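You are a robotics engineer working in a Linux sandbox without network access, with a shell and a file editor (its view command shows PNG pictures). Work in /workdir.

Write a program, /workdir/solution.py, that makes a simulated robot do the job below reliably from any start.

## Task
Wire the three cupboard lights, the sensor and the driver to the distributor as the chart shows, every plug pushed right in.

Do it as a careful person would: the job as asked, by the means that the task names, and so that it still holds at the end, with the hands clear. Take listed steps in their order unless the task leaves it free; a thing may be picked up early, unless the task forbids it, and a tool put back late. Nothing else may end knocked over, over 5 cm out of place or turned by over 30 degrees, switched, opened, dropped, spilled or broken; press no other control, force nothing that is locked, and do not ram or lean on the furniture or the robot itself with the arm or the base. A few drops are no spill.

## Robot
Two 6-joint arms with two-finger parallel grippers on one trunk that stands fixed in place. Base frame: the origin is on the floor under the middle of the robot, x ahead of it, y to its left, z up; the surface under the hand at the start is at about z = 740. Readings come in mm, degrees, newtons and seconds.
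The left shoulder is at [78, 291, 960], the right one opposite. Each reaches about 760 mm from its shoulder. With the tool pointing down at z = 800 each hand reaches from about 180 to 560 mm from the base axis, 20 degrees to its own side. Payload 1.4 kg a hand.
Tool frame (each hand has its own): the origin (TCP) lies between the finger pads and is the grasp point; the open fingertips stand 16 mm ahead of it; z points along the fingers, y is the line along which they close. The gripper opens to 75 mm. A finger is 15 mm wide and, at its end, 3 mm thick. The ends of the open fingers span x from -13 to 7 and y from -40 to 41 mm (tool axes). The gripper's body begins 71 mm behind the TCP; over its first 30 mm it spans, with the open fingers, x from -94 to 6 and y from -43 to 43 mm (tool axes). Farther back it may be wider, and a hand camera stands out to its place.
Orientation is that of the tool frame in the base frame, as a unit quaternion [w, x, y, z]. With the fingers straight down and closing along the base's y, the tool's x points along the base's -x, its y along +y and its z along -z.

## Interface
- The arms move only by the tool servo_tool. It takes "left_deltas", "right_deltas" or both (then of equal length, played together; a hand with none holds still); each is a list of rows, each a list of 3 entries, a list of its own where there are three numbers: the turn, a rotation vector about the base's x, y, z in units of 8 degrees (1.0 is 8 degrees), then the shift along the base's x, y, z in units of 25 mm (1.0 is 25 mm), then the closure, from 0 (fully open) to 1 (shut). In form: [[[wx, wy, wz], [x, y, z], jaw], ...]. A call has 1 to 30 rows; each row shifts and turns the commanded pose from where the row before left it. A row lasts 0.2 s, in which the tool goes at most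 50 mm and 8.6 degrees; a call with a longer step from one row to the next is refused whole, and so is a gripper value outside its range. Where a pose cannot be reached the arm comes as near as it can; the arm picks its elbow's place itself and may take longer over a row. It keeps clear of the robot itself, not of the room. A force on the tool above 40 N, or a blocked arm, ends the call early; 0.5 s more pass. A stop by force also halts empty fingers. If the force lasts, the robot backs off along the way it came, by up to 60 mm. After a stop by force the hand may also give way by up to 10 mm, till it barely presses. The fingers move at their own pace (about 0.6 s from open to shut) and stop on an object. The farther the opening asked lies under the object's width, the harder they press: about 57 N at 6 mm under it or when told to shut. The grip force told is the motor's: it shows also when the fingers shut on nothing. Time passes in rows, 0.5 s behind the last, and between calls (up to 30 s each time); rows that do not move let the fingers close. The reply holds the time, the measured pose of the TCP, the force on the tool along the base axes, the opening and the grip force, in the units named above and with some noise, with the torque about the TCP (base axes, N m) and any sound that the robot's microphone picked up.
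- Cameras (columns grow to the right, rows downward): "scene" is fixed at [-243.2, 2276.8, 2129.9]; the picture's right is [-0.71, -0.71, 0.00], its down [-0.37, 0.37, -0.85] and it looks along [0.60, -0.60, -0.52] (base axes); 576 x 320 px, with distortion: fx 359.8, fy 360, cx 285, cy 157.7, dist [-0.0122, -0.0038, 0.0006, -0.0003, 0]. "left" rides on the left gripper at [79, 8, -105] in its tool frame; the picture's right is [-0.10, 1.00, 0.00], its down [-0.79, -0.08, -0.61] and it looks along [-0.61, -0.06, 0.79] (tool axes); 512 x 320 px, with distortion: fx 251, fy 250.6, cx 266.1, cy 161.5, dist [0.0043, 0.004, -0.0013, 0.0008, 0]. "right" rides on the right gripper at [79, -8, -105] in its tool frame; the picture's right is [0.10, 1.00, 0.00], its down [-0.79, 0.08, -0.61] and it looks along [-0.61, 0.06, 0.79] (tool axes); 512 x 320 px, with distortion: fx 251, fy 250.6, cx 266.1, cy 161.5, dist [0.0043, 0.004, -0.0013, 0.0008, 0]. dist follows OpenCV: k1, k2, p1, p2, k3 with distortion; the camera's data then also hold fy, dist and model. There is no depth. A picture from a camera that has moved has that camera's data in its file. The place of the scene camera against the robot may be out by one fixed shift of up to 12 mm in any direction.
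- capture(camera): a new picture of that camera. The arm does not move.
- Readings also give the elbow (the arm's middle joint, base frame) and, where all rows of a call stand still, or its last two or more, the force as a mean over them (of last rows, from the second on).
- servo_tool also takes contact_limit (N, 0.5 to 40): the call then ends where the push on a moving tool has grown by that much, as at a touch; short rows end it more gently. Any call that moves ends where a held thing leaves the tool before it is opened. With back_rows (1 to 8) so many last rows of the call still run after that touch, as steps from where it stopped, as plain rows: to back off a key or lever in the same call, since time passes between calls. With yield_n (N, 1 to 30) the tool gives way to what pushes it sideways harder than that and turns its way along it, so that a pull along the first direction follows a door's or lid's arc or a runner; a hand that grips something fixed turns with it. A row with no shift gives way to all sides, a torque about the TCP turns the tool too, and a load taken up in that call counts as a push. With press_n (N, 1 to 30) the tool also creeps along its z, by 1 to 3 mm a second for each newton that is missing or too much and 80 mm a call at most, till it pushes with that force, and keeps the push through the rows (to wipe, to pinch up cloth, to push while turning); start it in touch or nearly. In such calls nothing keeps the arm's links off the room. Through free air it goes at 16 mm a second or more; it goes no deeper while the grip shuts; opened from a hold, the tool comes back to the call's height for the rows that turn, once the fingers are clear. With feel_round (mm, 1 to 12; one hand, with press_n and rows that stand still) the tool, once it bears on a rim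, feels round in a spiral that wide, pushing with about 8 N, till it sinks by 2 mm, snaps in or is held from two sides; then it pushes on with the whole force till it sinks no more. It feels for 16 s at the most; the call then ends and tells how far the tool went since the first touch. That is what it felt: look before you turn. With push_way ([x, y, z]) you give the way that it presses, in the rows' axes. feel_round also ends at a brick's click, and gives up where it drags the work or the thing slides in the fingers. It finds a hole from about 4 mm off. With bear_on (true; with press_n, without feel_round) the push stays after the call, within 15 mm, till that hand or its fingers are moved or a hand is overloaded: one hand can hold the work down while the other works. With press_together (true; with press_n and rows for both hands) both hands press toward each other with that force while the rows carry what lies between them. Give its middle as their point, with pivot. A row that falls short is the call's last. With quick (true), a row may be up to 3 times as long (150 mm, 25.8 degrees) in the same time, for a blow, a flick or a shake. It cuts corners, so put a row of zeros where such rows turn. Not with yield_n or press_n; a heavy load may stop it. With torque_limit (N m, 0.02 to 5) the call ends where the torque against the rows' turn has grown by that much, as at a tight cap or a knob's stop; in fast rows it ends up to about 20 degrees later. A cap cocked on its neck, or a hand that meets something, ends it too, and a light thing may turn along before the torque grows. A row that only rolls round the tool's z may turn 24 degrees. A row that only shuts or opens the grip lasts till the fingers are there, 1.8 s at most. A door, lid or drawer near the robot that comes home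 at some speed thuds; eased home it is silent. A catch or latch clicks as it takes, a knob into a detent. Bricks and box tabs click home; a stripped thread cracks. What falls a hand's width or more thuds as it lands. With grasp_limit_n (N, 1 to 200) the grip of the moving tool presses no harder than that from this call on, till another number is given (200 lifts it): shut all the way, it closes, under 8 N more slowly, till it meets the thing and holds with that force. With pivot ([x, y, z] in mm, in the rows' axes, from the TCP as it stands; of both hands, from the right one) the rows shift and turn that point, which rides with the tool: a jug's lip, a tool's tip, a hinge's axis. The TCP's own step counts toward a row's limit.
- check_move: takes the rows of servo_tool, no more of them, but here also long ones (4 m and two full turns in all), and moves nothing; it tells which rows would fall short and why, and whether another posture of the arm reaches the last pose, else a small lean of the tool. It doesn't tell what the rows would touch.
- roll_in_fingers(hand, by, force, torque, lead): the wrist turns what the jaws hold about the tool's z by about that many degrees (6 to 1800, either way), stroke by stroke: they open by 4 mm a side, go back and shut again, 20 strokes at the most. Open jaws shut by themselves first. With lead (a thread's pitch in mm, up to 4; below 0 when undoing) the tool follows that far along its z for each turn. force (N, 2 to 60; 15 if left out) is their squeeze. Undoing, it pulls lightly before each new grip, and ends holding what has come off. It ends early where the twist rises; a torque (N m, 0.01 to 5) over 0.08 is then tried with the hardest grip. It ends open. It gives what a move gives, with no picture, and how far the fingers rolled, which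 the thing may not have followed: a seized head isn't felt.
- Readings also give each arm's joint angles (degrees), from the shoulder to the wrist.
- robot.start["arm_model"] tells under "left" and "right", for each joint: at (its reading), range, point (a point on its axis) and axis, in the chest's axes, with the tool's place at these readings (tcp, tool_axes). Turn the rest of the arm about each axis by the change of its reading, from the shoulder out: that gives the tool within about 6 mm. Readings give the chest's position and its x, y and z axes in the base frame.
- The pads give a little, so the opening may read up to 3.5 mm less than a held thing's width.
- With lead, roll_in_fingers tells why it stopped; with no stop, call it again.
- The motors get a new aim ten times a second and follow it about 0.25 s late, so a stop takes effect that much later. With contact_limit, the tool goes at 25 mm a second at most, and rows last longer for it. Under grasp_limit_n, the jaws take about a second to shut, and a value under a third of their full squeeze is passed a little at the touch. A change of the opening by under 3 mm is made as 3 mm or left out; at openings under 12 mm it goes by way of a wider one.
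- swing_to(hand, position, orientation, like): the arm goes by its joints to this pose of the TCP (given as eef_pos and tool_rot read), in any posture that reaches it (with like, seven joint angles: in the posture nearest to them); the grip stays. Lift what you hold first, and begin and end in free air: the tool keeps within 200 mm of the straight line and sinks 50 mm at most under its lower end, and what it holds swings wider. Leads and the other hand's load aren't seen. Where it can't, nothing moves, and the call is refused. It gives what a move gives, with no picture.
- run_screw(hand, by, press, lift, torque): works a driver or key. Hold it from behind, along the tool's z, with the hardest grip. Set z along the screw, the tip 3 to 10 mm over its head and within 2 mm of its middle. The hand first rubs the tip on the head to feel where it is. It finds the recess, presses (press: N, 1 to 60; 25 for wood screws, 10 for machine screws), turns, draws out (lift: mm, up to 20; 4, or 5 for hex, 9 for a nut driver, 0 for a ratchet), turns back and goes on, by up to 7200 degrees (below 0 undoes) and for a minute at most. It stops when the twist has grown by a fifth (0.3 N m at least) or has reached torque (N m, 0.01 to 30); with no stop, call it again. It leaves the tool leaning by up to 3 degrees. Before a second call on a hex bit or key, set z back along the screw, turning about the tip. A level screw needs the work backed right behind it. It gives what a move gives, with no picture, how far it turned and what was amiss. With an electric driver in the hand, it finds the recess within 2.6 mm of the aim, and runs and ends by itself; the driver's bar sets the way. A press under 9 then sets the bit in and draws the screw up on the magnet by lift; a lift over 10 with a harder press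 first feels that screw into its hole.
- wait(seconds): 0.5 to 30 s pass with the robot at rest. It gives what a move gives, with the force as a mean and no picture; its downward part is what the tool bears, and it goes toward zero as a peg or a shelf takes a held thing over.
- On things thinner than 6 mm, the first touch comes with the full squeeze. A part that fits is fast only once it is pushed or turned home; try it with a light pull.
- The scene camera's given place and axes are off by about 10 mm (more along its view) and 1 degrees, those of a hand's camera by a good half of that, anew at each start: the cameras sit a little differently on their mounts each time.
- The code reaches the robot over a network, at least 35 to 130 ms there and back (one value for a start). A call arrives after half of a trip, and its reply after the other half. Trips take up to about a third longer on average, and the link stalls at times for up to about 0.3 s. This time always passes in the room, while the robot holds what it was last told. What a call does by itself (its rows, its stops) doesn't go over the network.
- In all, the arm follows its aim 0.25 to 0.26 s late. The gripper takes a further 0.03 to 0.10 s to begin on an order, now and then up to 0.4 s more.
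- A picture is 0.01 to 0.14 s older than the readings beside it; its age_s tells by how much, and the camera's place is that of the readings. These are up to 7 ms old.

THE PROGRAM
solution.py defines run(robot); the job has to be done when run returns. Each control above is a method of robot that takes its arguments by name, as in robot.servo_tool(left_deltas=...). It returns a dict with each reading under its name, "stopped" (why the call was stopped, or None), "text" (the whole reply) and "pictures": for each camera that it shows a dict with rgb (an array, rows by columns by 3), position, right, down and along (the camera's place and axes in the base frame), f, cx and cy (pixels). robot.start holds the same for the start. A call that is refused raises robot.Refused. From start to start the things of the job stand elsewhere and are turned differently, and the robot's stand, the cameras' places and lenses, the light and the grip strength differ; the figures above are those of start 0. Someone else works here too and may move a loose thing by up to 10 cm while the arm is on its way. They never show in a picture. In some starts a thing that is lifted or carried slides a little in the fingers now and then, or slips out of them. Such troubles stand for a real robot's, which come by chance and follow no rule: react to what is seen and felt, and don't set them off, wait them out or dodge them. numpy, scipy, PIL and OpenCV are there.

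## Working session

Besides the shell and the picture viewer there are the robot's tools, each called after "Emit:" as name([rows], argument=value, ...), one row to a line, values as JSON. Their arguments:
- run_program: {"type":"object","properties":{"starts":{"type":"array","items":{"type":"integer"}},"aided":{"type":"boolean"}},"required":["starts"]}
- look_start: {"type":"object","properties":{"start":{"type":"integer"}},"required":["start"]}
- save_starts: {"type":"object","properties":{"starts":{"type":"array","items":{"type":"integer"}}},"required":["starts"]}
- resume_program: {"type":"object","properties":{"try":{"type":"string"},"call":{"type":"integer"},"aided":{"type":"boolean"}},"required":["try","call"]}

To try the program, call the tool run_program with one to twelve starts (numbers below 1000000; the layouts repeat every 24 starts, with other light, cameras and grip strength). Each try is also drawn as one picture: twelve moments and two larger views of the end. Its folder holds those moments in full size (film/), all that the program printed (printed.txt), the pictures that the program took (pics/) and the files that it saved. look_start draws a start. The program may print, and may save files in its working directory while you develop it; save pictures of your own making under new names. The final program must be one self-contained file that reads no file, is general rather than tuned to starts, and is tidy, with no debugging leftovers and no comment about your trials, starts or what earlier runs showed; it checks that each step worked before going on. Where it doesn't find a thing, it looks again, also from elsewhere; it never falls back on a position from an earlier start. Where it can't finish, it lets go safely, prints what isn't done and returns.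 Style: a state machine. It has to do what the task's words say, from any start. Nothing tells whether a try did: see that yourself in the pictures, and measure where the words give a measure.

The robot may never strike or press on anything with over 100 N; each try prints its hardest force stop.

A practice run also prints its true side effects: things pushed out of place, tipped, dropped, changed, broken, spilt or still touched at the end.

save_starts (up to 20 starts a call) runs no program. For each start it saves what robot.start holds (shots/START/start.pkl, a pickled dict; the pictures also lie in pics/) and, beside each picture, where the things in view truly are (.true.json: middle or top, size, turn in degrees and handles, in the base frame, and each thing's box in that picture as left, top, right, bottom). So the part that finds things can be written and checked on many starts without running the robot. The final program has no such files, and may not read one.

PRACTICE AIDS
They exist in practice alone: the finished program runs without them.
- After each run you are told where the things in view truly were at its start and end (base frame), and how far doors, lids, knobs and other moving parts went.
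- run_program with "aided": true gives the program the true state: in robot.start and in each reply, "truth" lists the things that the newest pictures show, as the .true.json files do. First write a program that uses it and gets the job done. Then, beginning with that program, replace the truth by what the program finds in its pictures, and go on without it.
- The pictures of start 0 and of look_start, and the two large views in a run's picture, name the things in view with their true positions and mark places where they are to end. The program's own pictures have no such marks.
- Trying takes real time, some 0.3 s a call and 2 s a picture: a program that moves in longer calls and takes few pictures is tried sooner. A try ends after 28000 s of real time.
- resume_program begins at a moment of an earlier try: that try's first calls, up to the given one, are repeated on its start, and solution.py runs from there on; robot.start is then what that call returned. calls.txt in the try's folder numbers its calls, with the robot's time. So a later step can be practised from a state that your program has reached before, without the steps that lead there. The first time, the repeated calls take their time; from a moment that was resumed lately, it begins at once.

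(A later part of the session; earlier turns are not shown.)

```bash
cd /workdir && cat src/a_geometry.py src/b_arm.py
```

```text
"""Wires three cupboard lights, a sensor and a driver to a distributor, as the chart behind them shows."""

import collections
import enum
import functools
import itertools
import math

import cv2
import numpy as np
from scipy import ndimage, optimize, sparse
from scipy.sparse import csgraph

# ----------------------------------------------------------------------------------------------------------------
# Geometry and pictures (mm; angles in degrees unless they are rotation vectors)
# ----------------------------------------------------------------------------------------------------------------

TABLE = 740.0
UP = np.array([0.0, 0.0, 1.0])
HANDS = ("left", "right")


def vec(*parts):
    return np.hstack(parts).astype(float)


def norm(v, axis=None):
    return np.linalg.norm(v, axis=axis)


def wrap(angle):
    return (angle + 180.0) % 360.0 - 180.0


def heading_of(v):
    return math.degrees(math.atan2(v[1], v[0]))


def level(heading):
    """The level unit vector with that heading."""
    return np.array([math.cos(math.radians(heading)), math.sin(math.radians(heading)), 0.0])


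def skew(v):
    v = np.asarray(v, float)
    m = np.zeros(v.shape[:-1] + (3, 3))
    m[..., 0, 1], m[..., 0, 2], m[..., 1, 2] = -v[..., 2], v[..., 1], -v[..., 0]
    return m - np.swapaxes(m, -1, -2)


def turn(rotvec):
    return cv2.Rodrigues(np.asarray(rotvec, float))[0]


def rotvec_of(rot):
    sine = 0.5 * np.array([rot[2, 1] - rot[1, 2], rot[0, 2] - rot[2, 0], rot[1, 0] - rot[0, 1]])
    if np.trace(rot) > 2.9:
        return sine * (1.0 + sine @ sine / 6.0)
    return cv2.Rodrigues(rot)[0].ravel()


def nearest_rotation(m):
    u, _, vt = np.linalg.svd(np.asarray(m, float))
    return u @ vt


def from_quaternion(q):
    q = np.asarray(q, float) / norm(q)
    k = skew(q[1:])
    return np.eye(3) + 2.0 * q[0] * k + 2.0 * k @ k


def frame(heading, pitch=0.0, roll=0.0):
    """Axes of a thing that points along heading, its nose raised by pitch, its top leaning to the right by roll."""
    heading, pitch, roll = np.radians([heading, pitch, roll])
    return turn([0, 0, heading]) @ turn([0, -pitch, 0]) @ turn([roll, 0, 0])


def tool_axes(heading, tilt=0.0, roll=0.0):
    """The tool's axes with the camera behind it and the fingers slanting forward from straight down by tilt."""
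    return frame(heading, 0.0, roll) @ frame(0.0, tilt) @ np.diag([-1.0, 1.0, -1.0])


def blur(image, sigma):
    return cv2.GaussianBlur(image, (0, 0), sigma)


def masked_blur(image, weight, sigma):
    total = blur(weight, sigma) + 1e-4
    if image.ndim == 3:
        weight, total = weight[..., None], total[..., None]
    return blur(image * weight, sigma) / total


def disc(radius):
    return cv2.getStructuringElement(cv2.MORPH_ELLIPSE, (2 * radius + 1, 2 * radius + 1))


def grow(mask, radius):
    return cv2.dilate(mask.astype(np.uint8), disc(radius)) > 0


def shrink(mask, radius):
    return cv2.erode(mask.astype(np.uint8), disc(radius)) > 0


def lookup(image, u, v):
    """Bilinear samples of an image at any number of places."""
    shape, count = np.shape(u), np.size(u)
    padded = np.zeros((2, -(-count // 1024) * 1024), np.float32)
    padded[0, :count], padded[1, :count] = np.ravel(u), np.ravel(v)
    values = cv2.remap(image, *padded.reshape(2, -1, 1024), cv2.INTER_LINEAR, borderMode=cv2.BORDER_REPLICATE)
    return values.reshape((-1,) + image.shape[2:])[:count].reshape(shape + image.shape[2:])


class Grid:
    """A raster on a plane: cell [row, column] lies at origin + step * (row * down + column * right)."""

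    def __init__(self, origin, down, right, shape, step=1.0):
        self.origin, self.down, self.right = vec(origin), vec(down), vec(right)
        self.shape, self.step = shape, step

    def place(self, row, column):
        return self.origin + self.step * (np.multiply.outer(row, self.down) + np.multiply.outer(column, self.right))

    def points(self):
        return self.place(*np.indices(self.shape))

    def cell(self, points):
        offset = (points - self.origin) / self.step
        return offset @ self.down, offset @ self.right


# The finger as (z, front x, thickness) in the tool frame, from its end to the gripper's body.
FINGER = ((16.0, -5.5, 2.5), (-12.0, -31.0, 7.5), (-36.0, -53.0, 16.0), (-52.0, -80.0, 22.0), (-62.0, -94.0, 22.0))
FINGER_BACK = 6.5
FINGERTIP = np.array([FINGER_BACK, 0.0, FINGER[0][0]])


def finger_slices(gap):
    """The corners of the convex pieces of both fingers and of the gripper's body, in the tool frame."""
    pieces = [np.array([(x, side * (gap / 2 + y), z) for z, front, thick in pair
                        for x in (front, FINGER_BACK) for y in (0.0, thick)])
              for side in (-1, 1) for pair in zip(FINGER, FINGER[1:])]
    half = max(45.0, gap / 2 + 22.0)
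    return pieces + [np.array(list(itertools.product((-94.0, 7.0), (-half, half), (-57.0, -80.0))))]


class View:
    """A picture of a hand's camera with the arm's posture and the best estimate of where the camera was."""

    def __init__(self, picture, arm):
        self.arm, self.gap, self.posture = arm, arm.gap, arm.posture()
        self.rgb = np.ascontiguousarray(picture["rgb"])
        self.log = np.log(self.rgb.astype(np.float32) + 10.0)
        self.lens = np.array([[picture["f"], 0, picture["cx"]], [0, picture.get("fy", picture["f"]), picture["cy"]],
                              [0, 0, 1.0]])
        self.dist = vec(picture.get("dist", np.zeros(5)))
        self.slack = np.zeros(6)
        self.update()

    def update(self):
        """Places the tool and the camera by the arm's model and this picture's own correction."""
        tcp, axes = self.arm.true_pose(self.posture)
        eye, lens_axes = self.arm.camera()
        spin = turn(self.slack[3:])
        self.tool = spin @ axes
        self.eye, self.axes = tcp + axes @ eye + self.slack[:3], self.tool @ lens_axes
        self.tcp = self.eye - self.tool @ eye
        self._open = None

    def project(self, points):
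        local = (points - self.eye) @ self.axes
        depth = np.maximum(local[..., 2], 1.0)
        x, y = np.clip(local[..., 0] / depth, -3, 3), np.clip(local[..., 1] / depth, -3, 3)
        k1, k2, p1, p2, k3 = self.dist
        r2 = np.minimum(x * x + y * y, 2.0)
        radial = 1 + r2 * (k1 + r2 * (k2 + r2 * k3))
        u = self.lens[0, 0] * (x * radial + 2 * p1 * x * y + p2 * (r2 + 2 * x * x)) + self.lens[0, 2]
        v = self.lens[1, 1] * (y * radial + p1 * (r2 + 2 * y * y) + 2 * p2 * x * y) + self.lens[1, 2]
        return np.where(local[..., 2] > 1.0, u, -1e3), v

    def undistort(self, pixels):
        return cv2.undistortPoints(np.reshape(pixels, (-1, 1, 2)).astype(float), self.lens, self.dist).reshape(-1, 2)

    def on_plane(self, pixels, point, normal=UP):
        """Where the rays through these pixels meet a plane."""
        flat = self.undistort(pixels)
        rays = np.c_[flat, np.ones(len(flat))] @ self.axes.T
        return self.eye + rays * (((point - self.eye) @ normal) / (rays @ normal))[:, None]

    def hand_mask(self):
        mask = np.zeros(self.rgb.shape[:2], np.uint8)
        for piece in finger_slices(self.gap):
            corners = np.column_stack(self.project(self.tcp + piece @ self.tool.T))
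            cv2.fillConvexPoly(mask, cv2.convexHull(np.round(corners * 8).astype(np.int32)), 1, shift=3)
        return mask

    def open_mask(self):
        """1 where the picture shows the room and 0 on the hand itself and at the rim."""
        if self._open is None:
            self._open = (~grow(self.hand_mask(), self.arm.hand_margin)).astype(np.float32)
            self._open[[0, -1]] = self._open[:, [0, 1, -1]] = 0.0
        return self._open

    def sample(self, points, image=None):
        """The colours (logarithmic, unless another image is given) at these points and whether they are in view."""
        u, v = self.project(points)
        return lookup(self.log if image is None else image, u, v), lookup(self.open_mask(), u, v) > 0.99


def greenness(log_rgb):
    return log_rgb[..., 1] - 0.5 * (log_rgb[..., 0] + log_rgb[..., 2])
# ----------------------------------------------------------------------------------------------------------------
# The arm: kinematics, a model of how the hand truly lies, and motion
# ----------------------------------------------------------------------------------------------------------------

JOINTS = [0, 1, 3, 4, 5, 6]
# The model's unknowns: joint offsets, sag under gravity, turn and distance of the camera, shift and lean of the mount.
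OFFSET, SAG, CAMERA_TURN, CAMERA_RANGE = slice(0, 6), slice(6, 10), slice(10, 13), 13
SHIFT, LEAN = slice(14, 17), slice(17, 19)
MODEL_MEAN = vec(0.0, 0.1, 0.25, np.zeros(3), 0.2, 0.0, 1.9, 3.4, np.zeros(3), 0.4, 0.0, 0.0, 0.3, 0.0, -0.95)
MODEL_SPREAD = vec(0.9, 0.4, 0.4, 2.0, 2.0, 2.5, 0.1, 0.15, 0.4, 0.8, 0.4, 0.4, 1.0, 1.1, [2.0] * 3, 0.2, 0.4)
GEAR_PLAY = vec(0.18, 0.07, 0.0, 0.0, 0.05, 0.04)
SHOULDER_ROOM, FULL_GAP = 190.0, 75.0
STRAIGHT_ELBOW, SLOW_ELBOW = 32.0, 50.0  # the links do not follow the motor beyond the one, and trail it beyond the other
PLATFORM = vec(215.0, 0.0, 885.0)  # the camera has to stay ahead of this edge or above it


class Chain:
    """The kinematics of one arm, as its motors read it."""

    def __init__(self, start, hand):
        model = start["arm_model"][hand]
        chest, axes = vec(start["chest position"]), nearest_rotation(np.transpose(start["chest axes"]))
        self.at, self.range = vec(model["at"])[JOINTS], np.array(model["range"], float)[JOINTS]
        self.points = np.array(model["point"], float)[JOINTS] @ axes.T + chest
        self.axes = np.array(model["axis"], float)[JOINTS] @ axes.T
        self.axes /= norm(self.axes, 1)[:, None]
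        self.tcp = axes @ vec(model["tcp"]) + chest
        self.tool = axes @ nearest_rotation(np.transpose(model["tool_axes"]))

    def forward(self, q):
        """The tool's place and axes, and a point on each joint's axis with that axis."""
        rot, shift = np.eye(3), np.zeros(3)
        points, axes = np.empty((6, 3)), np.empty((6, 3))
        for j, angle in enumerate(np.radians(q - self.at)):
            points[j], axes[j] = rot @ self.points[j] + shift, rot @ self.axes[j]
            rot = rot @ turn(self.axes[j] * angle)
            shift = points[j] - rot @ self.points[j]
        return rot @ self.tcp + shift, rot @ self.tool, points, axes

    def guess(self, tcp, tool):
        """The first posture, swung toward this place and with the hand turned to these axes."""
        swing = wrap(heading_of(tcp - self.points[0]) - heading_of(self.tcp - self.points[0]))
        spin = heading_of(tool[:, 1]) - heading_of(self.tool[:, 1]) - swing
        return wrap(self.at + vec(swing, np.zeros(4), spin) * self.axes[:, 2])

    def inverse(self, tcp, tool, guess=None):
        """The joint angles nearest to guess for this pose, and by how much they miss it."""
        q, miss = self.guess(tcp, tool) if guess is None else vec(guess), np.inf
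        for _ in range(40):
            at, rot, points, axes = self.forward(q)
            error = vec(tcp - at, 200.0 * rotvec_of(tool @ rot.T))
            miss, before = norm(error), miss
            if miss < 0.02 or abs(before - miss) < 0.002 * miss:
                break
            jacobian = np.vstack([np.einsum("jab,jb->aj", skew(axes), at - points), 200.0 * axes.T])
            step = np.degrees(jacobian.T @ np.linalg.solve(jacobian @ jacobian.T + 25.0 * np.eye(6), error))
            q = np.clip(q + step * min(1.0, 20.0 / np.abs(step).max()), self.range[:, 0], self.range[:, 1])
        return q, miss

    def load(self, q):
        """The torque of gravity on each joint, in units of the hand's weight at 300 mm."""
        tcp, tool, points, axes = self.forward(q)
        masses = ((1, (points[1] + points[2]) / 2, 1.0), (2, (points[2] + points[3]) / 2, 0.8), (3, points[3], 0.4),
                  (5, tcp + tool @ [-15.0, 0.0, -110.0], 1.0))
        torque = np.zeros(6)
        for last, centre, mass in masses:
            arm = centre - points[:last + 1]
            torque[:last + 1] += mass * (axes[:last + 1, 1] * arm[:, 0] - axes[:last + 1, 0] * arm[:, 1])
        return torque / 300.0


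class Arm:
    """What is known about one arm: its readings, the pose last commanded and the model of its errors."""

    def __init__(self, start, hand):
        self.hand, self.side = hand, 1.0 if hand == "left" else -1.0
        self.chain = Chain(start, hand)
        self.model = MODEL_MEAN.copy()
        self.aim = None
        self.read(start)
        self.aim = self.q.copy()
        self.jaw = 0.0
        picture = start["pictures"][hand]
        tcp, tool = self.chain.forward(self.q)[:2]
        self.lens_axes = nearest_rotation(tool.T @ np.transpose([picture[k] for k in ("right", "down", "along")]))
        self.eye = self.told_eye = tool.T @ (vec(picture["position"]) - tcp)
        self.hand_margin = 22

    def read(self, reply):
        joints = vec(reply[self.hand + "_joint angles"])[JOINTS]
        tcp, tool = vec(reply[self.hand + "_eef_pos"]), from_quaternion(reply[self.hand + "_tool_rot"])
        at, rot, points, axes = self.chain.forward(joints)
        jacobian = np.vstack([np.einsum("jab,jb->aj", skew(axes), at - points) / 0.15, axes.T / 0.0012])
        error = vec((tcp - at) / 0.15, rotvec_of(tool @ rot.T) / 0.0012)
        self.q = joints + np.degrees(np.linalg.solve(jacobian.T @ jacobian + np.eye(6) / 0.0008 ** 2,
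                                                     jacobian.T @ error))
        self.gap, self.force = float(reply[self.hand + "_finger_gap"]), vec(reply[self.hand + "_ft_force"])

    def read_picture(self, picture):
        """Takes the posture from the camera's place, since the arm creeps on for a moment after a move."""
        tool = nearest_rotation(np.transpose([picture[k] for k in ("right", "down", "along")])) @ self.lens_axes.T
        self.q = self.chain.inverse(vec(picture["position"]) - tool @ self.told_eye, tool, self.q)[0]

    def set_gap(self, gap):
        """Sets the opening that the fingers take in the next move."""
        self.jaw = float(np.clip(1.0 - gap / FULL_GAP, 0.0, 1.0))

    def posture(self):
        return self.q - GEAR_PLAY * np.tanh(4.0 * (self.aim - self.q))

    def bend(self, q):
        """How far the links stand from the angles that their motors read."""
        return self.model[OFFSET] + vec(0.0, self.model[SAG], 0.0) * self.chain.load(q)

    def mount(self):
        """The turn and the shift that take the arm from where it is told to stand to where it does."""
        lean, foot = turn(np.radians(vec(self.model[LEAN], 0.0))), self.chain.points[0]
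        return lean, foot - lean @ foot + self.model[SHIFT]

    def true_pose(self, q=None):
        q = self.posture() if q is None else q
        (tcp, tool), (lean, shift) = self.chain.forward(q + self.bend(q))[:2], self.mount()
        return lean @ tcp + shift, lean @ tool

    def solve(self, tcp, tool, guess=None):
        """The motor angles that truly give this pose, and by how much they miss it."""
        lean, shift = self.mount()
        links, miss = self.chain.inverse((tcp - shift) @ lean, lean.T @ tool, guess)
        return links - self.bend(links - self.bend(links)), miss

    def evasion(self, q):
        """The shortest shift that takes the camera off the robot's own platform in this posture."""
        tcp, tool = self.chain.forward(q)[:2]
        ahead, _, up = np.maximum(PLATFORM - tcp - tool @ self.told_eye, 0.0)
        return vec(ahead, 0, 0) if ahead < up else vec(0, 0, up)

    def strain(self, tcp, tool):
        """A cost for a pose that grows near the joints' ends and as the arm stretches; infinite out of reach."""
        q, miss = self.solve(tcp, tool)
        spare = min((q - self.chain.range[:, 0]).min(), (self.chain.range[:, 1] - q).min(), q[2] - STRAIGHT_ELBOW)
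        if miss > 0.5 or spare < 2.0 or self.evasion(q).any():
            return math.inf
        shoulder, wrist = self.chain.forward(q)[2][[0, 5]]
        if min(norm((tcp - shoulder)[:2]), norm((wrist - shoulder)[:2])) < SHOULDER_ROOM:
            return math.inf
        return 5.0 / spare + max(SLOW_ELBOW + 10.0 - q[2], 0.0) / 20.0

    def camera(self):
        """The camera's place and axes in the tool frame; it is turned about the fingertips, which it sees."""
        spin, lever = turn(np.radians(self.model[CAMERA_TURN])), self.eye - FINGERTIP
        return FINGERTIP + spin @ lever * (1.0 + self.model[CAMERA_RANGE] / norm(lever)), spin @ self.lens_axes

    def camera_jacobian(self, view):
        """How the camera shifts (mm) and turns (radians) with each unknown of the model."""
        points, axes = self.chain.forward(view.posture + self.bend(view.posture))[2:]
        unit = math.radians(1.0)
        jacobian = np.zeros((6, len(self.model)))
        jacobian[:, OFFSET] = unit * np.hstack([np.cross(axes, view.eye - points), axes]).T
        jacobian[:, SAG] = jacobian[:, 1:5] * self.chain.load(view.posture)[1:5]
        lever = view.eye - view.tcp - view.tool @ FINGERTIP
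        jacobian[:, CAMERA_TURN] = unit * np.hstack([np.cross(view.tool.T, lever), view.tool.T]).T
        jacobian[:3, CAMERA_RANGE] = lever / norm(lever)
        jacobian[:3, SHIFT] = np.eye(3)
        jacobian[:, LEAN] = unit * np.hstack([np.cross(np.eye(2, 3), view.eye - points[0]), np.eye(2, 3)]).T
        return jacobian
```

```bash
cd /workdir && cat src/d_motion.py src/g_leads.py
```

```text
# ----------------------------------------------------------------------------------------------------------------
# Motion: straight paths, and the joints' friction taken out by feed-forward and by closing the loop
# ----------------------------------------------------------------------------------------------------------------

FRICTION = vec(0.22, 0.65, 0.52, 0.45, 0.36, 0.33)
STICKINESS = vec(0.12, 0.17, 0.28, 0.22, 0.13, 0.15)
STIFFNESS = vec(80.0, 80.0, 80.0, 10.0, 10.0, 10.0)  # N m per radian
MOST_LAG = np.degrees(1.0 / STIFFNESS) + FRICTION  # a nudge leans on what it may touch with 1 N m at the most
MOST_ROWS, ROW_TURN, ELBOW_TURN = 30, 7.0, 3.0
CRUISE = TABLE + 90.0
SNAG = 14.0  # N
GAZE = vec(-0.39, 0.0, 0.92)  # in the tool frame: where the camera sees past the fingers


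class Trouble(Exception):
    """A step did not work out."""


class Rig:
    """Moves the arms and takes their pictures."""

    def __init__(self, robot):
        self.robot = robot
        self.arms = [Arm(robot.start, hand) for hand in HANDS]
        self.parked, self.heard = set(), ""

    @staticmethod
    def rows_between(arm, start, end, shift, angle):
        """How many rows of so long a shift or so wide an angle lead from one posture to another."""
        (a, a_tool), (b, b_tool) = arm.chain.forward(start)[:2], arm.chain.forward(end)[:2]
        return max(norm(b - a) / shift, math.degrees(norm(rotvec_of(b_tool @ a_tool.T))) / angle, 1e-6)

    def play(self, arm, aims, **limits):
        """Commands these motor angles, one to a row. Returns why the rows ended early, if they did."""
        steps = zip(np.vstack([arm.aim, aims]), aims)
        aims = [q for a, b in steps for q in np.linspace(a, b, 2 + int(self.rows_between(arm, a, b, 46.0, 8.2)))[1:]]
        for first in range(0, len(aims), MOST_ROWS):
            part = np.vstack([arm.aim, aims[first:first + MOST_ROWS]])
            poses = [arm.chain.forward(q)[:2] for q in part]
            rows = [[(np.degrees(rotvec_of(tool @ last_tool.T)) / 8.0).tolist(), ((tcp - last) / 25.0).tolist(), arm.jaw]
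                    for (last, last_tool), (tcp, tool) in zip(poses, poses[1:])]
            try:
                reply = self.robot.servo_tool(**{arm.hand + "_deltas": rows}, **limits)
            except self.robot.Refused as refusal:
                raise Trouble(f"a move was refused: {refusal}") from refusal
            arm.aim = part[-1]
            for each in self.arms:
                each.read(reply)
            self.heard += str(reply.get("heard") or "")
            stopped = reply["stopped"] or ("out of reach" if "out of reach" in reply["text"] else None)
            if stopped and "the measured one" in stopped:
                arm.aim = arm.q.copy()
            elif stopped:
                line = np.vstack([np.linspace(a, b, 20) for a, b in zip(part, part[1:])])
                arm.aim = line[norm(line - arm.q, 1).argmin()]
            if stopped:
                return stopped
        return None

    def path(self, arm, poses, speed):
        """Motor angles, a row apart, that lead on straight lines by way of these poses of the tool to the last one."""
        knots, rows = [arm.q], [0.0]
        for number, (tcp, tool) in enumerate(poses, 1):
            start, (goal, miss) = knots[-1], arm.solve(tcp, tool)
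            if miss > (3.0 if number == len(poses) else 30.0):
                raise Trouble(f"the {arm.hand} hand cannot reach {np.round(tcp).tolist()}")
            origin = arm.true_pose(start)[0]
            for part in np.linspace(0, 1, 2 + int(norm(tcp - origin) / 25 + np.abs(goal - start).max() / 12))[1:]:
                q = start + part * (goal - start)
                at, rot = origin + part * (tcp - origin), arm.true_pose(q)[1]
                straight, miss = arm.solve(at, rot, q)
                if part < 1.0 and arm.evasion(straight).any():
                    straight, miss = arm.solve(at + arm.evasion(straight), rot, q)
                knots.append(straight if miss < 1.0 else q)
                stretch = abs(min(knots[-1][2], SLOW_ELBOW) - min(knots[-2][2], SLOW_ELBOW))
                rows.append(rows[-1] + max(self.rows_between(arm, *knots[-2:], speed, ROW_TURN), stretch / ELBOW_TURN))
        pace = np.cumsum([0.5] + [1.0] * math.ceil(rows[-1] - 1.3) + [0.55, 0.25])
        return np.transpose([np.interp(pace / pace[-1] * rows[-1], rows, joint) for joint in np.transpose(knots)])

    def follow(self, arm, path, **limits):
        """Plays a path with each joint's aim ahead of it by that joint's friction."""
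        way, aims = np.clip((arm.aim - arm.q) / FRICTION, -1, 1), []
        for before, q in zip(np.vstack([arm.q, path]), path):
            way = np.clip(way + (q - before) / 0.06, -1, 1)
            aims.append(q + FRICTION * way)
        stopped = self.play(arm, aims, **limits)
        if not stopped:
            drift = arm.aim - arm.q - FRICTION * way
            arm.aim = arm.aim - drift * (0.2 if np.abs(drift).max() < 1.2 else 1.0)
        return stopped

    def move(self, arm, *poses, speed=38.0):
        """Goes through these poses of the tool, in free air."""
        stopped = self.follow(arm, self.path(arm, poses, speed))
        if stopped:
            raise Trouble(f"the {arm.hand} arm was stopped: {stopped}")

    def tow(self, arm, *poses, speed):
        """Goes through these poses among the leads, and back the way it came if one of them holds the hand."""
        path, done, halts = self.path(arm, poses, speed), 0, 0
        while self.follow(arm, path[done:], contact_limit=SNAG):
            reached = norm(path - arm.q, 1).argmin()
            done, halts = reached, halts + 1 if reached <= done + 1 else 1
            note("   halt", done, len(path), arm.force)  #DBG
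            if halts > 1:
                self.follow(arm, path[done::-1])
                raise Trouble(f"a lead holds the {arm.hand} hand back")

    def settle(self, arm, tcp, tool, tolerance, axes, tip=FINGERTIP, nudges=10):
        """Nudges the joints that promise most until a point of the tool is in place, along the given axes."""
        scale = np.diag(1.0 / vec(tolerance)) @ axes.T
        for attempt in range(nudges + 1):
            at, rot = arm.true_pose()
            points, joints = arm.chain.forward(arm.q)[2:]
            error = vec(scale @ (tcp + tool @ tip - at - rot @ tip), np.degrees(rotvec_of(tool @ rot.T)) / 2.5)
            note("   settle", attempt, error.round(1))  #DBG
            if norm(error) < 1.0 + 0.06 * attempt or attempt == nudges:
                return norm(error) < 2.0
            effect = np.vstack([scale @ np.radians(np.cross(joints, at + rot @ tip - points)).T, joints.T / 2.5])
            plans = []
            for used in itertools.product((0.0, 1.0), repeat=6):
                part = effect * used
                step = np.linalg.solve(part.T @ part + 0.05 * np.eye(6), part.T @ error)
                plans.append((3.0 * norm(error - part @ step) ** 2 + norm(part * STICKINESS) ** 2, step))
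            step = min(plans[1:], key=lambda plan: plan[0])[1]
            way, lag = np.sign(step) * (np.abs(step) > 0.01), arm.aim - arm.q
            lag = np.where(way, way * np.maximum(0.8 * FRICTION, way * lag), np.clip(lag, -FRICTION / 2, FRICTION / 2))
            aim = arm.q + step + np.clip(lag, -MOST_LAG, MOST_LAG)
            if self.play(arm, np.linspace(arm.aim, aim, 3 + int(np.abs(step).max()))[1:]):
                return False

    def loaded(self, arm, tool, tip, force):
        """The motor angles that hold a point of the tool where it is, in these axes and against this force."""
        at, rot = arm.true_pose()
        q = arm.solve(at + (rot - tool) @ tip, tool, arm.q)[0]
        at, rot, points, axes = arm.chain.forward(q)
        return q + np.degrees(np.cross(axes, (at + rot @ tip - points) / 1000.0) @ force / STIFFNESS)

    def ramp(self, arm, *aims, pace=2.5):
        """Leads the motors' aims evenly through these angles, by so many degrees a row at the most."""
        rows = [arm.aim]
        for aim in aims:
            rows += list(np.linspace(rows[-1], aim, 2 + int(np.abs(aim - rows[-1]).max() / pace))[1:])
        return self.play(arm, rows[1:])

    def grip(self, arm, gap):
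        """Opens or shuts the fingers where they are."""
        arm.set_gap(gap)
        self.play(arm, [arm.aim] * 3)

    def squeeze(self, arm, force):
        self.play(arm, [arm.aim] * 2, grasp_limit_n=force)

    def travel(self, arm, tcp, tool):
        """Goes to a pose by way of the cruising height."""
        at, rot = arm.true_pose()
        over = vec(tcp[:2], max(tcp[2], CRUISE))
        way = [(vec(at[:2], CRUISE), rot)] if at[2] < CRUISE - 10.0 else []
        self.parked.discard(arm)
        self.move(arm, *way, (over, tool))
        if tcp[2] < CRUISE:
            self.move(arm, (tcp, tool), speed=20.0)

    def park(self, arm):
        if arm not in self.parked:
            self.travel(arm, vec(230.0, 430.0 * arm.side, 1000.0), tool_axes(30.0 * arm.side))
            self.parked.add(arm)

    def reach(self, arm, tcp, tool):
        """Goes to a pose after the other arm has made room."""
        self.park(self.arms[1 - self.arms.index(arm)])
        self.travel(arm, tcp, tool)

    def look(self, arm):
        picture = self.robot.capture(camera=arm.hand)["pictures"][arm.hand]
        arm.read_picture(picture)
        return View(picture, arm)

    def behold(self, arms, point, heading, tilt, distance):
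        """A view of a point from as near to this direction as one of the arms gets, or None."""
        for swing, lean in sorted(itertools.product((0, -20, 20, -45, 45), (0, 12, -10, 25, 40)), key=norm):
            tool = tool_axes(heading + swing, tilt + lean)
            for arm in arms:
                tcp = point - tool @ (arm.eye + distance * GAZE)
                if tcp[2] > BOX_TOP + 25.0 and arm.strain(tcp, tool) < math.inf:
                    self.reach(arm, tcp, tool)
                    return self.look(arm)
        return None
# ----------------------------------------------------------------------------------------------------------------
# Plugs and leads on the table. A plug's frame: the middle of its body, x along the pin
# ----------------------------------------------------------------------------------------------------------------

COLOURS = WHITE, BLACK, RED = ("white", "black", "red")
HALF_LENGTH, HALF_WIDTH, TAIL, CABLE_RADIUS = 13.0, 6.5, 10.0, 1.75
PIN = {WHITE: 10.0, BLACK: 15.0, RED: 10.0}
CABLE = {WHITE: 430.0, BLACK: 265.0, RED: 245.0}  # from tail to tail, or to the driver
WORST_MISFIT = 70.0
GREEN = np.float32([-0.2, 1.0, -0.8])
TABLE_FRONT, TABLE_RIGHT, TABLE_LEFT = -248.0, -440.0, 505.0
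BODY = np.array(list(itertools.product((-HALF_LENGTH, HALF_LENGTH), *[(-HALF_WIDTH, HALF_WIDTH)] * 2)))


class Plug:
    """A plug and how it lies; fit tells how clearly it was seen, and surety how clearly which end has the pin."""

    def __init__(self, colour, centre, axes, fit=0.0, surety=0.0):
        self.colour, self.centre, self.axes, self.fit, self.surety = colour, vec(centre), axes, fit, surety

    def reversed(self):
        return Plug(self.colour, self.centre, self.axes * [-1, -1, 1], self.fit, -self.surety)

    @property
    def heading(self):
        return heading_of(self.axes[:, 0])

    def place(self, along, left=0.0, up=0.0):
        return self.centre + np.stack(np.broadcast_arrays(along, left, up), -1) @ self.axes.T

    def __repr__(self):  #DBG
        return f"<{self.colour} {self.centre.round(1)} h{self.heading:.0f} f{self.fit:.2f} s{self.surety:.2f}>"  #DBG


def on_table(local, margin=0.0):
    """Whether these places, in the board's frame, lie on the free part of the table."""
    ahead, left = local[..., 0], local[..., 1]
    plate = (ahead > PLATE[0] - margin) & (left > PLATE[1] - margin) & (left < PLATE[2] + margin)
    return ((ahead > TABLE_FRONT + margin) & (ahead < BACK_WALL - margin) & (left > TABLE_RIGHT + margin)
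            & (left < TABLE_LEFT - margin) & ~plate)


def relief_of(view, board):
    """Each pixel's colour against that of the table around it, and for each paint how far the pixel is to be trusted."""
    colour = np.log(blur(view.rgb.astype(np.float32), 0.6) + 3.0)
    small = cv2.resize(colour, None, fx=0.25, fy=0.25, interpolation=cv2.INTER_AREA)
    pixels = 4.0 * np.indices(small.shape[:2])[::-1].reshape(2, -1).T + 1.5

    def free(height, margin):
        places = view.on_plane(pixels, UP * (TABLE + height))
        inside = on_table(board.local(places), margin) & ((places - view.eye) @ view.axes[:, 2] > 0)
        return inside.reshape(small.shape[:2]).astype(np.float32)

    table = free(0.0, 3.0) * shrink(view.open_mask(), 4)[2::4, 2::4]
    if table.sum() < 30:
        return np.zeros_like(colour), 0.0
    ground = np.broadcast_to(np.median(small[table > 0], 0), small.shape)
    for spread, sigma in ((0.3, 8.0), (0.16, 4.0), (0.12, 3.0)):
        weight = table * np.exp(-((small - ground) ** 2).mean(2) / spread ** 2 - (((small - ground) @ GREEN) / 0.1) ** 2)
        ground = (blur(small * weight[..., None], sigma) + 0.02 * ground) / (blur(weight, sigma) + 0.02)[..., None]
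    low, high = free(0.0, 0.0), free(2 * HALF_WIDTH + 1.0, 0.0)
    ground, trust = [cv2.resize(image, view.rgb.shape[1::-1], interpolation=cv2.INTER_LINEAR)
                     for image in (ground, np.dstack([np.maximum(low, high), low, np.maximum(low, high)]))]
    return colour - ground, trust


def greyness(relief):
    """1 for what lacks the table's green. A shadow is as green as the table, which tells it from a black plug."""
    return np.clip(-blur(relief @ GREEN, 0.6) / 0.17, -0.2, 1.1)


def paints(view, board):
    """How white, black and red each pixel is against the table around it, in three channels of about 0 to 1."""
    relief, trust = relief_of(view, board)
    light, red = relief.mean(2), np.clip((relief[..., 0] - relief[..., 1:].mean(2) - 0.3) / 0.7, 0.0, 1.0)
    grey = greyness(relief) * np.clip(1.0 - 3.0 * red, 0.0, 1.0)
    dark = np.clip((-light - 0.1) / 0.3, 0.0, 1.0)
    white = (1.0 - dark) * (0.4 * grey + 0.6 * np.clip(light / 0.45, -0.2, 1.1) * (red < 0.2))
    black = 0.75 * grey * dark + 0.3 * np.clip((-light - 0.3) / 0.6, 0.0, 1.0) * (red < 0.2)
    return np.dstack([white, black, red]) * (0.4 + 0.6 * trust)


def plug_fit(view, image, centres, axes, margin):
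    """How well plugs in these poses fit one channel of a view's paints, and what share of each one is in view."""
    eye = np.einsum("nij,ni->nj", axes, view.eye - centres)

    def shade(points):
        values, seen = view.sample(centres[:, None] + np.einsum("nij,pj->npi", axes, points), image)
        return values, seen.astype(np.float32)

    def step(points, normal):
        (inner, seen), (outer, seen_too) = shade(points - margin * normal), shade(points + margin * normal)
        return ((inner - outer) * seen * seen_too).sum(1) / np.maximum((seen * seen_too).sum(1), 0.5 * len(points))

    top, seen = shade(np.array([(x, y, HALF_WIDTH) for x in np.linspace(-10, 10, 5) for y in (-4, 0, 4)]))
    top = np.minimum(top, 1.0)
    mean = (top * seen).sum(1) / np.maximum(seen.sum(1), 1.0)
    fit = solid = 0.4 * mean + 0.6 * np.sort(np.where(seen > 0, top, mean[:, None]), 1)[:, :7].mean(1)
    for axis, sign in itertools.product((0, 1), (-1, 1)):
        normal, half = sign * np.eye(3)[axis], BODY[-1, axis]
        spots = np.linspace(-11, 11, 7) if axis else (-5.0, -3.5, 3.5, 5.0)
        edge = half * normal + np.outer(spots, np.eye(3)[1 - axis])
        shown = np.clip((eye @ normal - half) / np.maximum(eye[:, 2], 1.0) * HALF_WIDTH / margin, 0.0, 1.0)
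        upper, lower = step(edge + HALF_WIDTH * UP, normal), step(edge - (HALF_WIDTH - 1.0) * UP, normal)
        fit = fit + (0.4 if axis else 0.3) * (np.maximum(upper, -0.1) + shown * np.maximum(lower, 0.0))
    return fit * np.clip(0.4 + 1.1 * solid, 0.4, 1.0), seen.mean(1)


def tail_fit(view, image, plug):
    """How clearly a view shows a tail with a cable behind this plug: from about -1 (none) to 1."""
    eye = (view.eye - plug.centre) @ plug.axes

    def shade(along, left, up):
        values, seen = view.sample(plug.place(along, left, up), image)
        hidden = along + (eye[0] - along) * (HALF_WIDTH - up) / (eye[2] - up) > -HALF_LENGTH - 1.5
        return (np.clip(values / 0.8, 0.0, 1.0) - 0.5) * (seen & ~(hidden & (eye[0] > along)))

    flanks = shade(np.array([-15.5, -18.0, -20.5]), np.array([[-2.3], [2.3]]), 1.0).mean()
    swing, bend, run = np.meshgrid(np.arange(-24, 25, 6), np.arange(-2.4, 2.5, 0.4), np.arange(2, 40, 4), indexing="ij")
    arcs = -HALF_LENGTH - TAIL - 4.0 * np.exp(1j * np.radians(swing + bend * run)).cumsum(2)
    cable = np.average(shade(arcs.real, arcs.imag, np.maximum(-0.2 * run, -4.5)), 2, 50.0 - run).max()
    return 0.8 * flanks + 1.2 * cable


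class Scan:
    """What some views of the table show of the plugs and leads."""

    def __init__(self, views, board):
        self.views, self.board = views, board
        self.paints = {view: paints(view, board) for view in views}

    def picture(self, grid):
        """The paints on a raster, and how well each cell is seen."""
        return mosaic(self.views, grid.points(), self.paints.get)

    def witnesses(self, colour, point):
        """The views that see a point best, each with its weight and its paint of a colour."""
        rated = [(view.sample(point)[1] * (view.eye[2] - TABLE) / norm(view.eye - point) ** 2, view) for view in self.views]
        return [(quality ** 2, view, np.ascontiguousarray(self.paints[view][..., COLOURS.index(colour)]))
                for quality, view in sorted(rated, key=lambda pair: -pair[0])[:3] if quality > 0]

    def fits(self, colour, centres, axes, margin):
        total, weights = np.zeros(len(centres)), 1e-30
        for weight, view, image in self.witnesses(colour, centres.mean(0)):
            fit, share = plug_fit(view, image, centres, axes, margin)
            weight *= share.mean() ** 4 + 1e-3
            total, weights = total + weight * fit, weights + weight
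        return total / weights

    def tail(self, plug):
        """How clearly the views show a tail with a cable behind this plug, or 0 if none of them can tell."""
        witnesses = self.witnesses(plug.colour, plug.place(-HALF_LENGTH))
        return (sum(weight * tail_fit(view, image, plug) for weight, view, image in witnesses)
                / (1e-30 + sum(weight for weight, _, _ in witnesses)))

    def orient(self, plug):
        """The plug, turned round if the cable is seen at its other end."""
        plug.surety = self.tail(plug) - self.tail(plug.reversed())
        return plug if plug.surety > 0 else plug.reversed()

    def search(self, plug, reach, step, turns, margin):
        """The best of the poses around that of a plug."""
        shifts = np.arange(-reach, reach + 0.01, step)
        centres = plug.place(*np.meshgrid(shifts, shifts)).reshape(-1, 3)
        axes = np.array([frame(plug.heading + angle) for angle in turns])
        centres, axes = np.repeat(centres, len(axes), 0), np.tile(axes, (len(centres), 1, 1))
        fits = self.fits(plug.colour, centres, axes, margin)
        return Plug(plug.colour, centres[fits.argmax()], axes[fits.argmax()], fits.max())

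    def sharpen(self, plug):
        plug = self.search(plug, 3.0, 1.0, np.arange(-12, 13, 4), 1.6)
        return self.search(plug, 1.0, 0.5, np.arange(-3, 4, 1.5), 1.2)

    def plugs(self, colour, around=None, reach=None):
        """All that may be plugs of a colour, the clearest first."""
        if around is None:
            grid = self.board.plan(60, TABLE_LEFT, TABLE + 11.0, (215, 630), 1.5)
        else:
            grid = Grid(vec(around[:2] + reach, TABLE + 11.0), (-1, 0, 0), (0, -1, 0), (int(reach / 0.75),) * 2, 1.5)
        picture, quality = self.picture(grid)
        inside = on_table(self.board.local(grid.points()), -4.0) & (quality > 0.2)
        solid = blur(cv2.morphologyEx(np.clip(picture[..., COLOURS.index(colour)], 0, 1) * inside, cv2.MORPH_OPEN, disc(2)), 4.0)
        peaks = np.argwhere((solid == cv2.dilate(solid, disc(5))) & (solid > 0.12))
        found = []
        for row, column in sorted(peaks, key=lambda peak: -solid[tuple(peak)])[:16]:
            plug = Plug(colour, vec(grid.place(row, column)[:2], TABLE + HALF_WIDTH), np.eye(3))
            found.append(self.sharpen(self.search(plug, 7.5, 2.5, np.arange(0, 180, 15), 2.4)))
        distinct = []
        for plug in sorted(found, key=lambda each: -each.fit):
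            local = self.board.local(plug.centre)
            if on_table(local, 2.0 if local[0] < 15.0 else 30.0) and not any(overlap(plug, other) for other in distinct):
                distinct.append(self.orient(plug))
        return distinct

    def misfits(self, plugs):
        """For each two of these white plugs, how badly a white cable of the right length fits between their tails."""
        grid = self.board.plan(20.0, TABLE_LEFT, TABLE + 3.0, (290, 945))
        picture, quality = self.picture(grid)
        gaps = np.where(quality > 0.2, 1.0 - np.clip(blur(picture[..., 0], 0.7) / 0.7, 0.0, 1.0), 0.6).astype(np.float32)
        tails, ways = [np.array([complex(*grid.cell(plug.place(along))) for plug in plugs])
                       for along in (-HALF_LENGTH - TAIL, -HALF_LENGTH - TAIL - 1.0)]
        ways = ways - tails
        costs = np.empty((len(plugs), len(plugs)))
        for k, (tail, way) in enumerate(zip(tails, ways)):
            ends, courses, cost = trace(gaps, tail, way, CABLE[WHITE])
            miss = (ends[:, None] - tails) / ways
            costs[k] = (cost[:, None] + (miss.real / 3.0) ** 2 + (miss.imag / 2.0) ** 2
                        + (np.angle(-courses[:, None] / ways, deg=True) / 15.0) ** 2).min(0)
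        return np.minimum(0.5 * (costs + costs.T), WORST_MISFIT)


def trace(gaps, start, way, length):
    """The ends, last directions and costs of the smooth lines of that length that keep best off the gaps.

    Places and directions are complex numbers: row + i * column.
    """
    count, bends = round(length / 6.0), np.array([-24.0, -12.0, -4.0, 0.0, 4.0, 12.0, 24.0])
    ends, ways, costs = np.array([start]), np.array([way]), np.zeros(1)
    for _ in range(count):
        ways = ways[:, None] * np.exp(1j * np.radians(bends))
        middles, ends = [(ends[:, None] + ways * part * length / count).ravel() for part in (0.5, 1.0)]
        costs = (costs[:, None] + (bends / 22.0) ** 2).ravel() + sum(lookup(gaps, p.imag, p.real) for p in (middles, ends))
        ways, order = ways.ravel(), costs.argsort()
        cells = np.round(ends.real / 2.0) + 1e3 * np.round(ends.imag / 3.0) + 1e6 * np.round(np.angle(ways, deg=True) / 10.0)
        keep = order[np.sort(np.unique(cells[order], return_index=True)[1])[:1500]]
        ends, ways, costs = ends[keep], ways[keep], costs[keep]
    return ends, ways, costs


def overlap(plug, other):
    axis, other_axis = [each.place(np.linspace(-11, 11, 6)) for each in (plug, other)]
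    return norm(axis[:, None, :2] - other_axis[:, :2], 2).min() < 8.0
```

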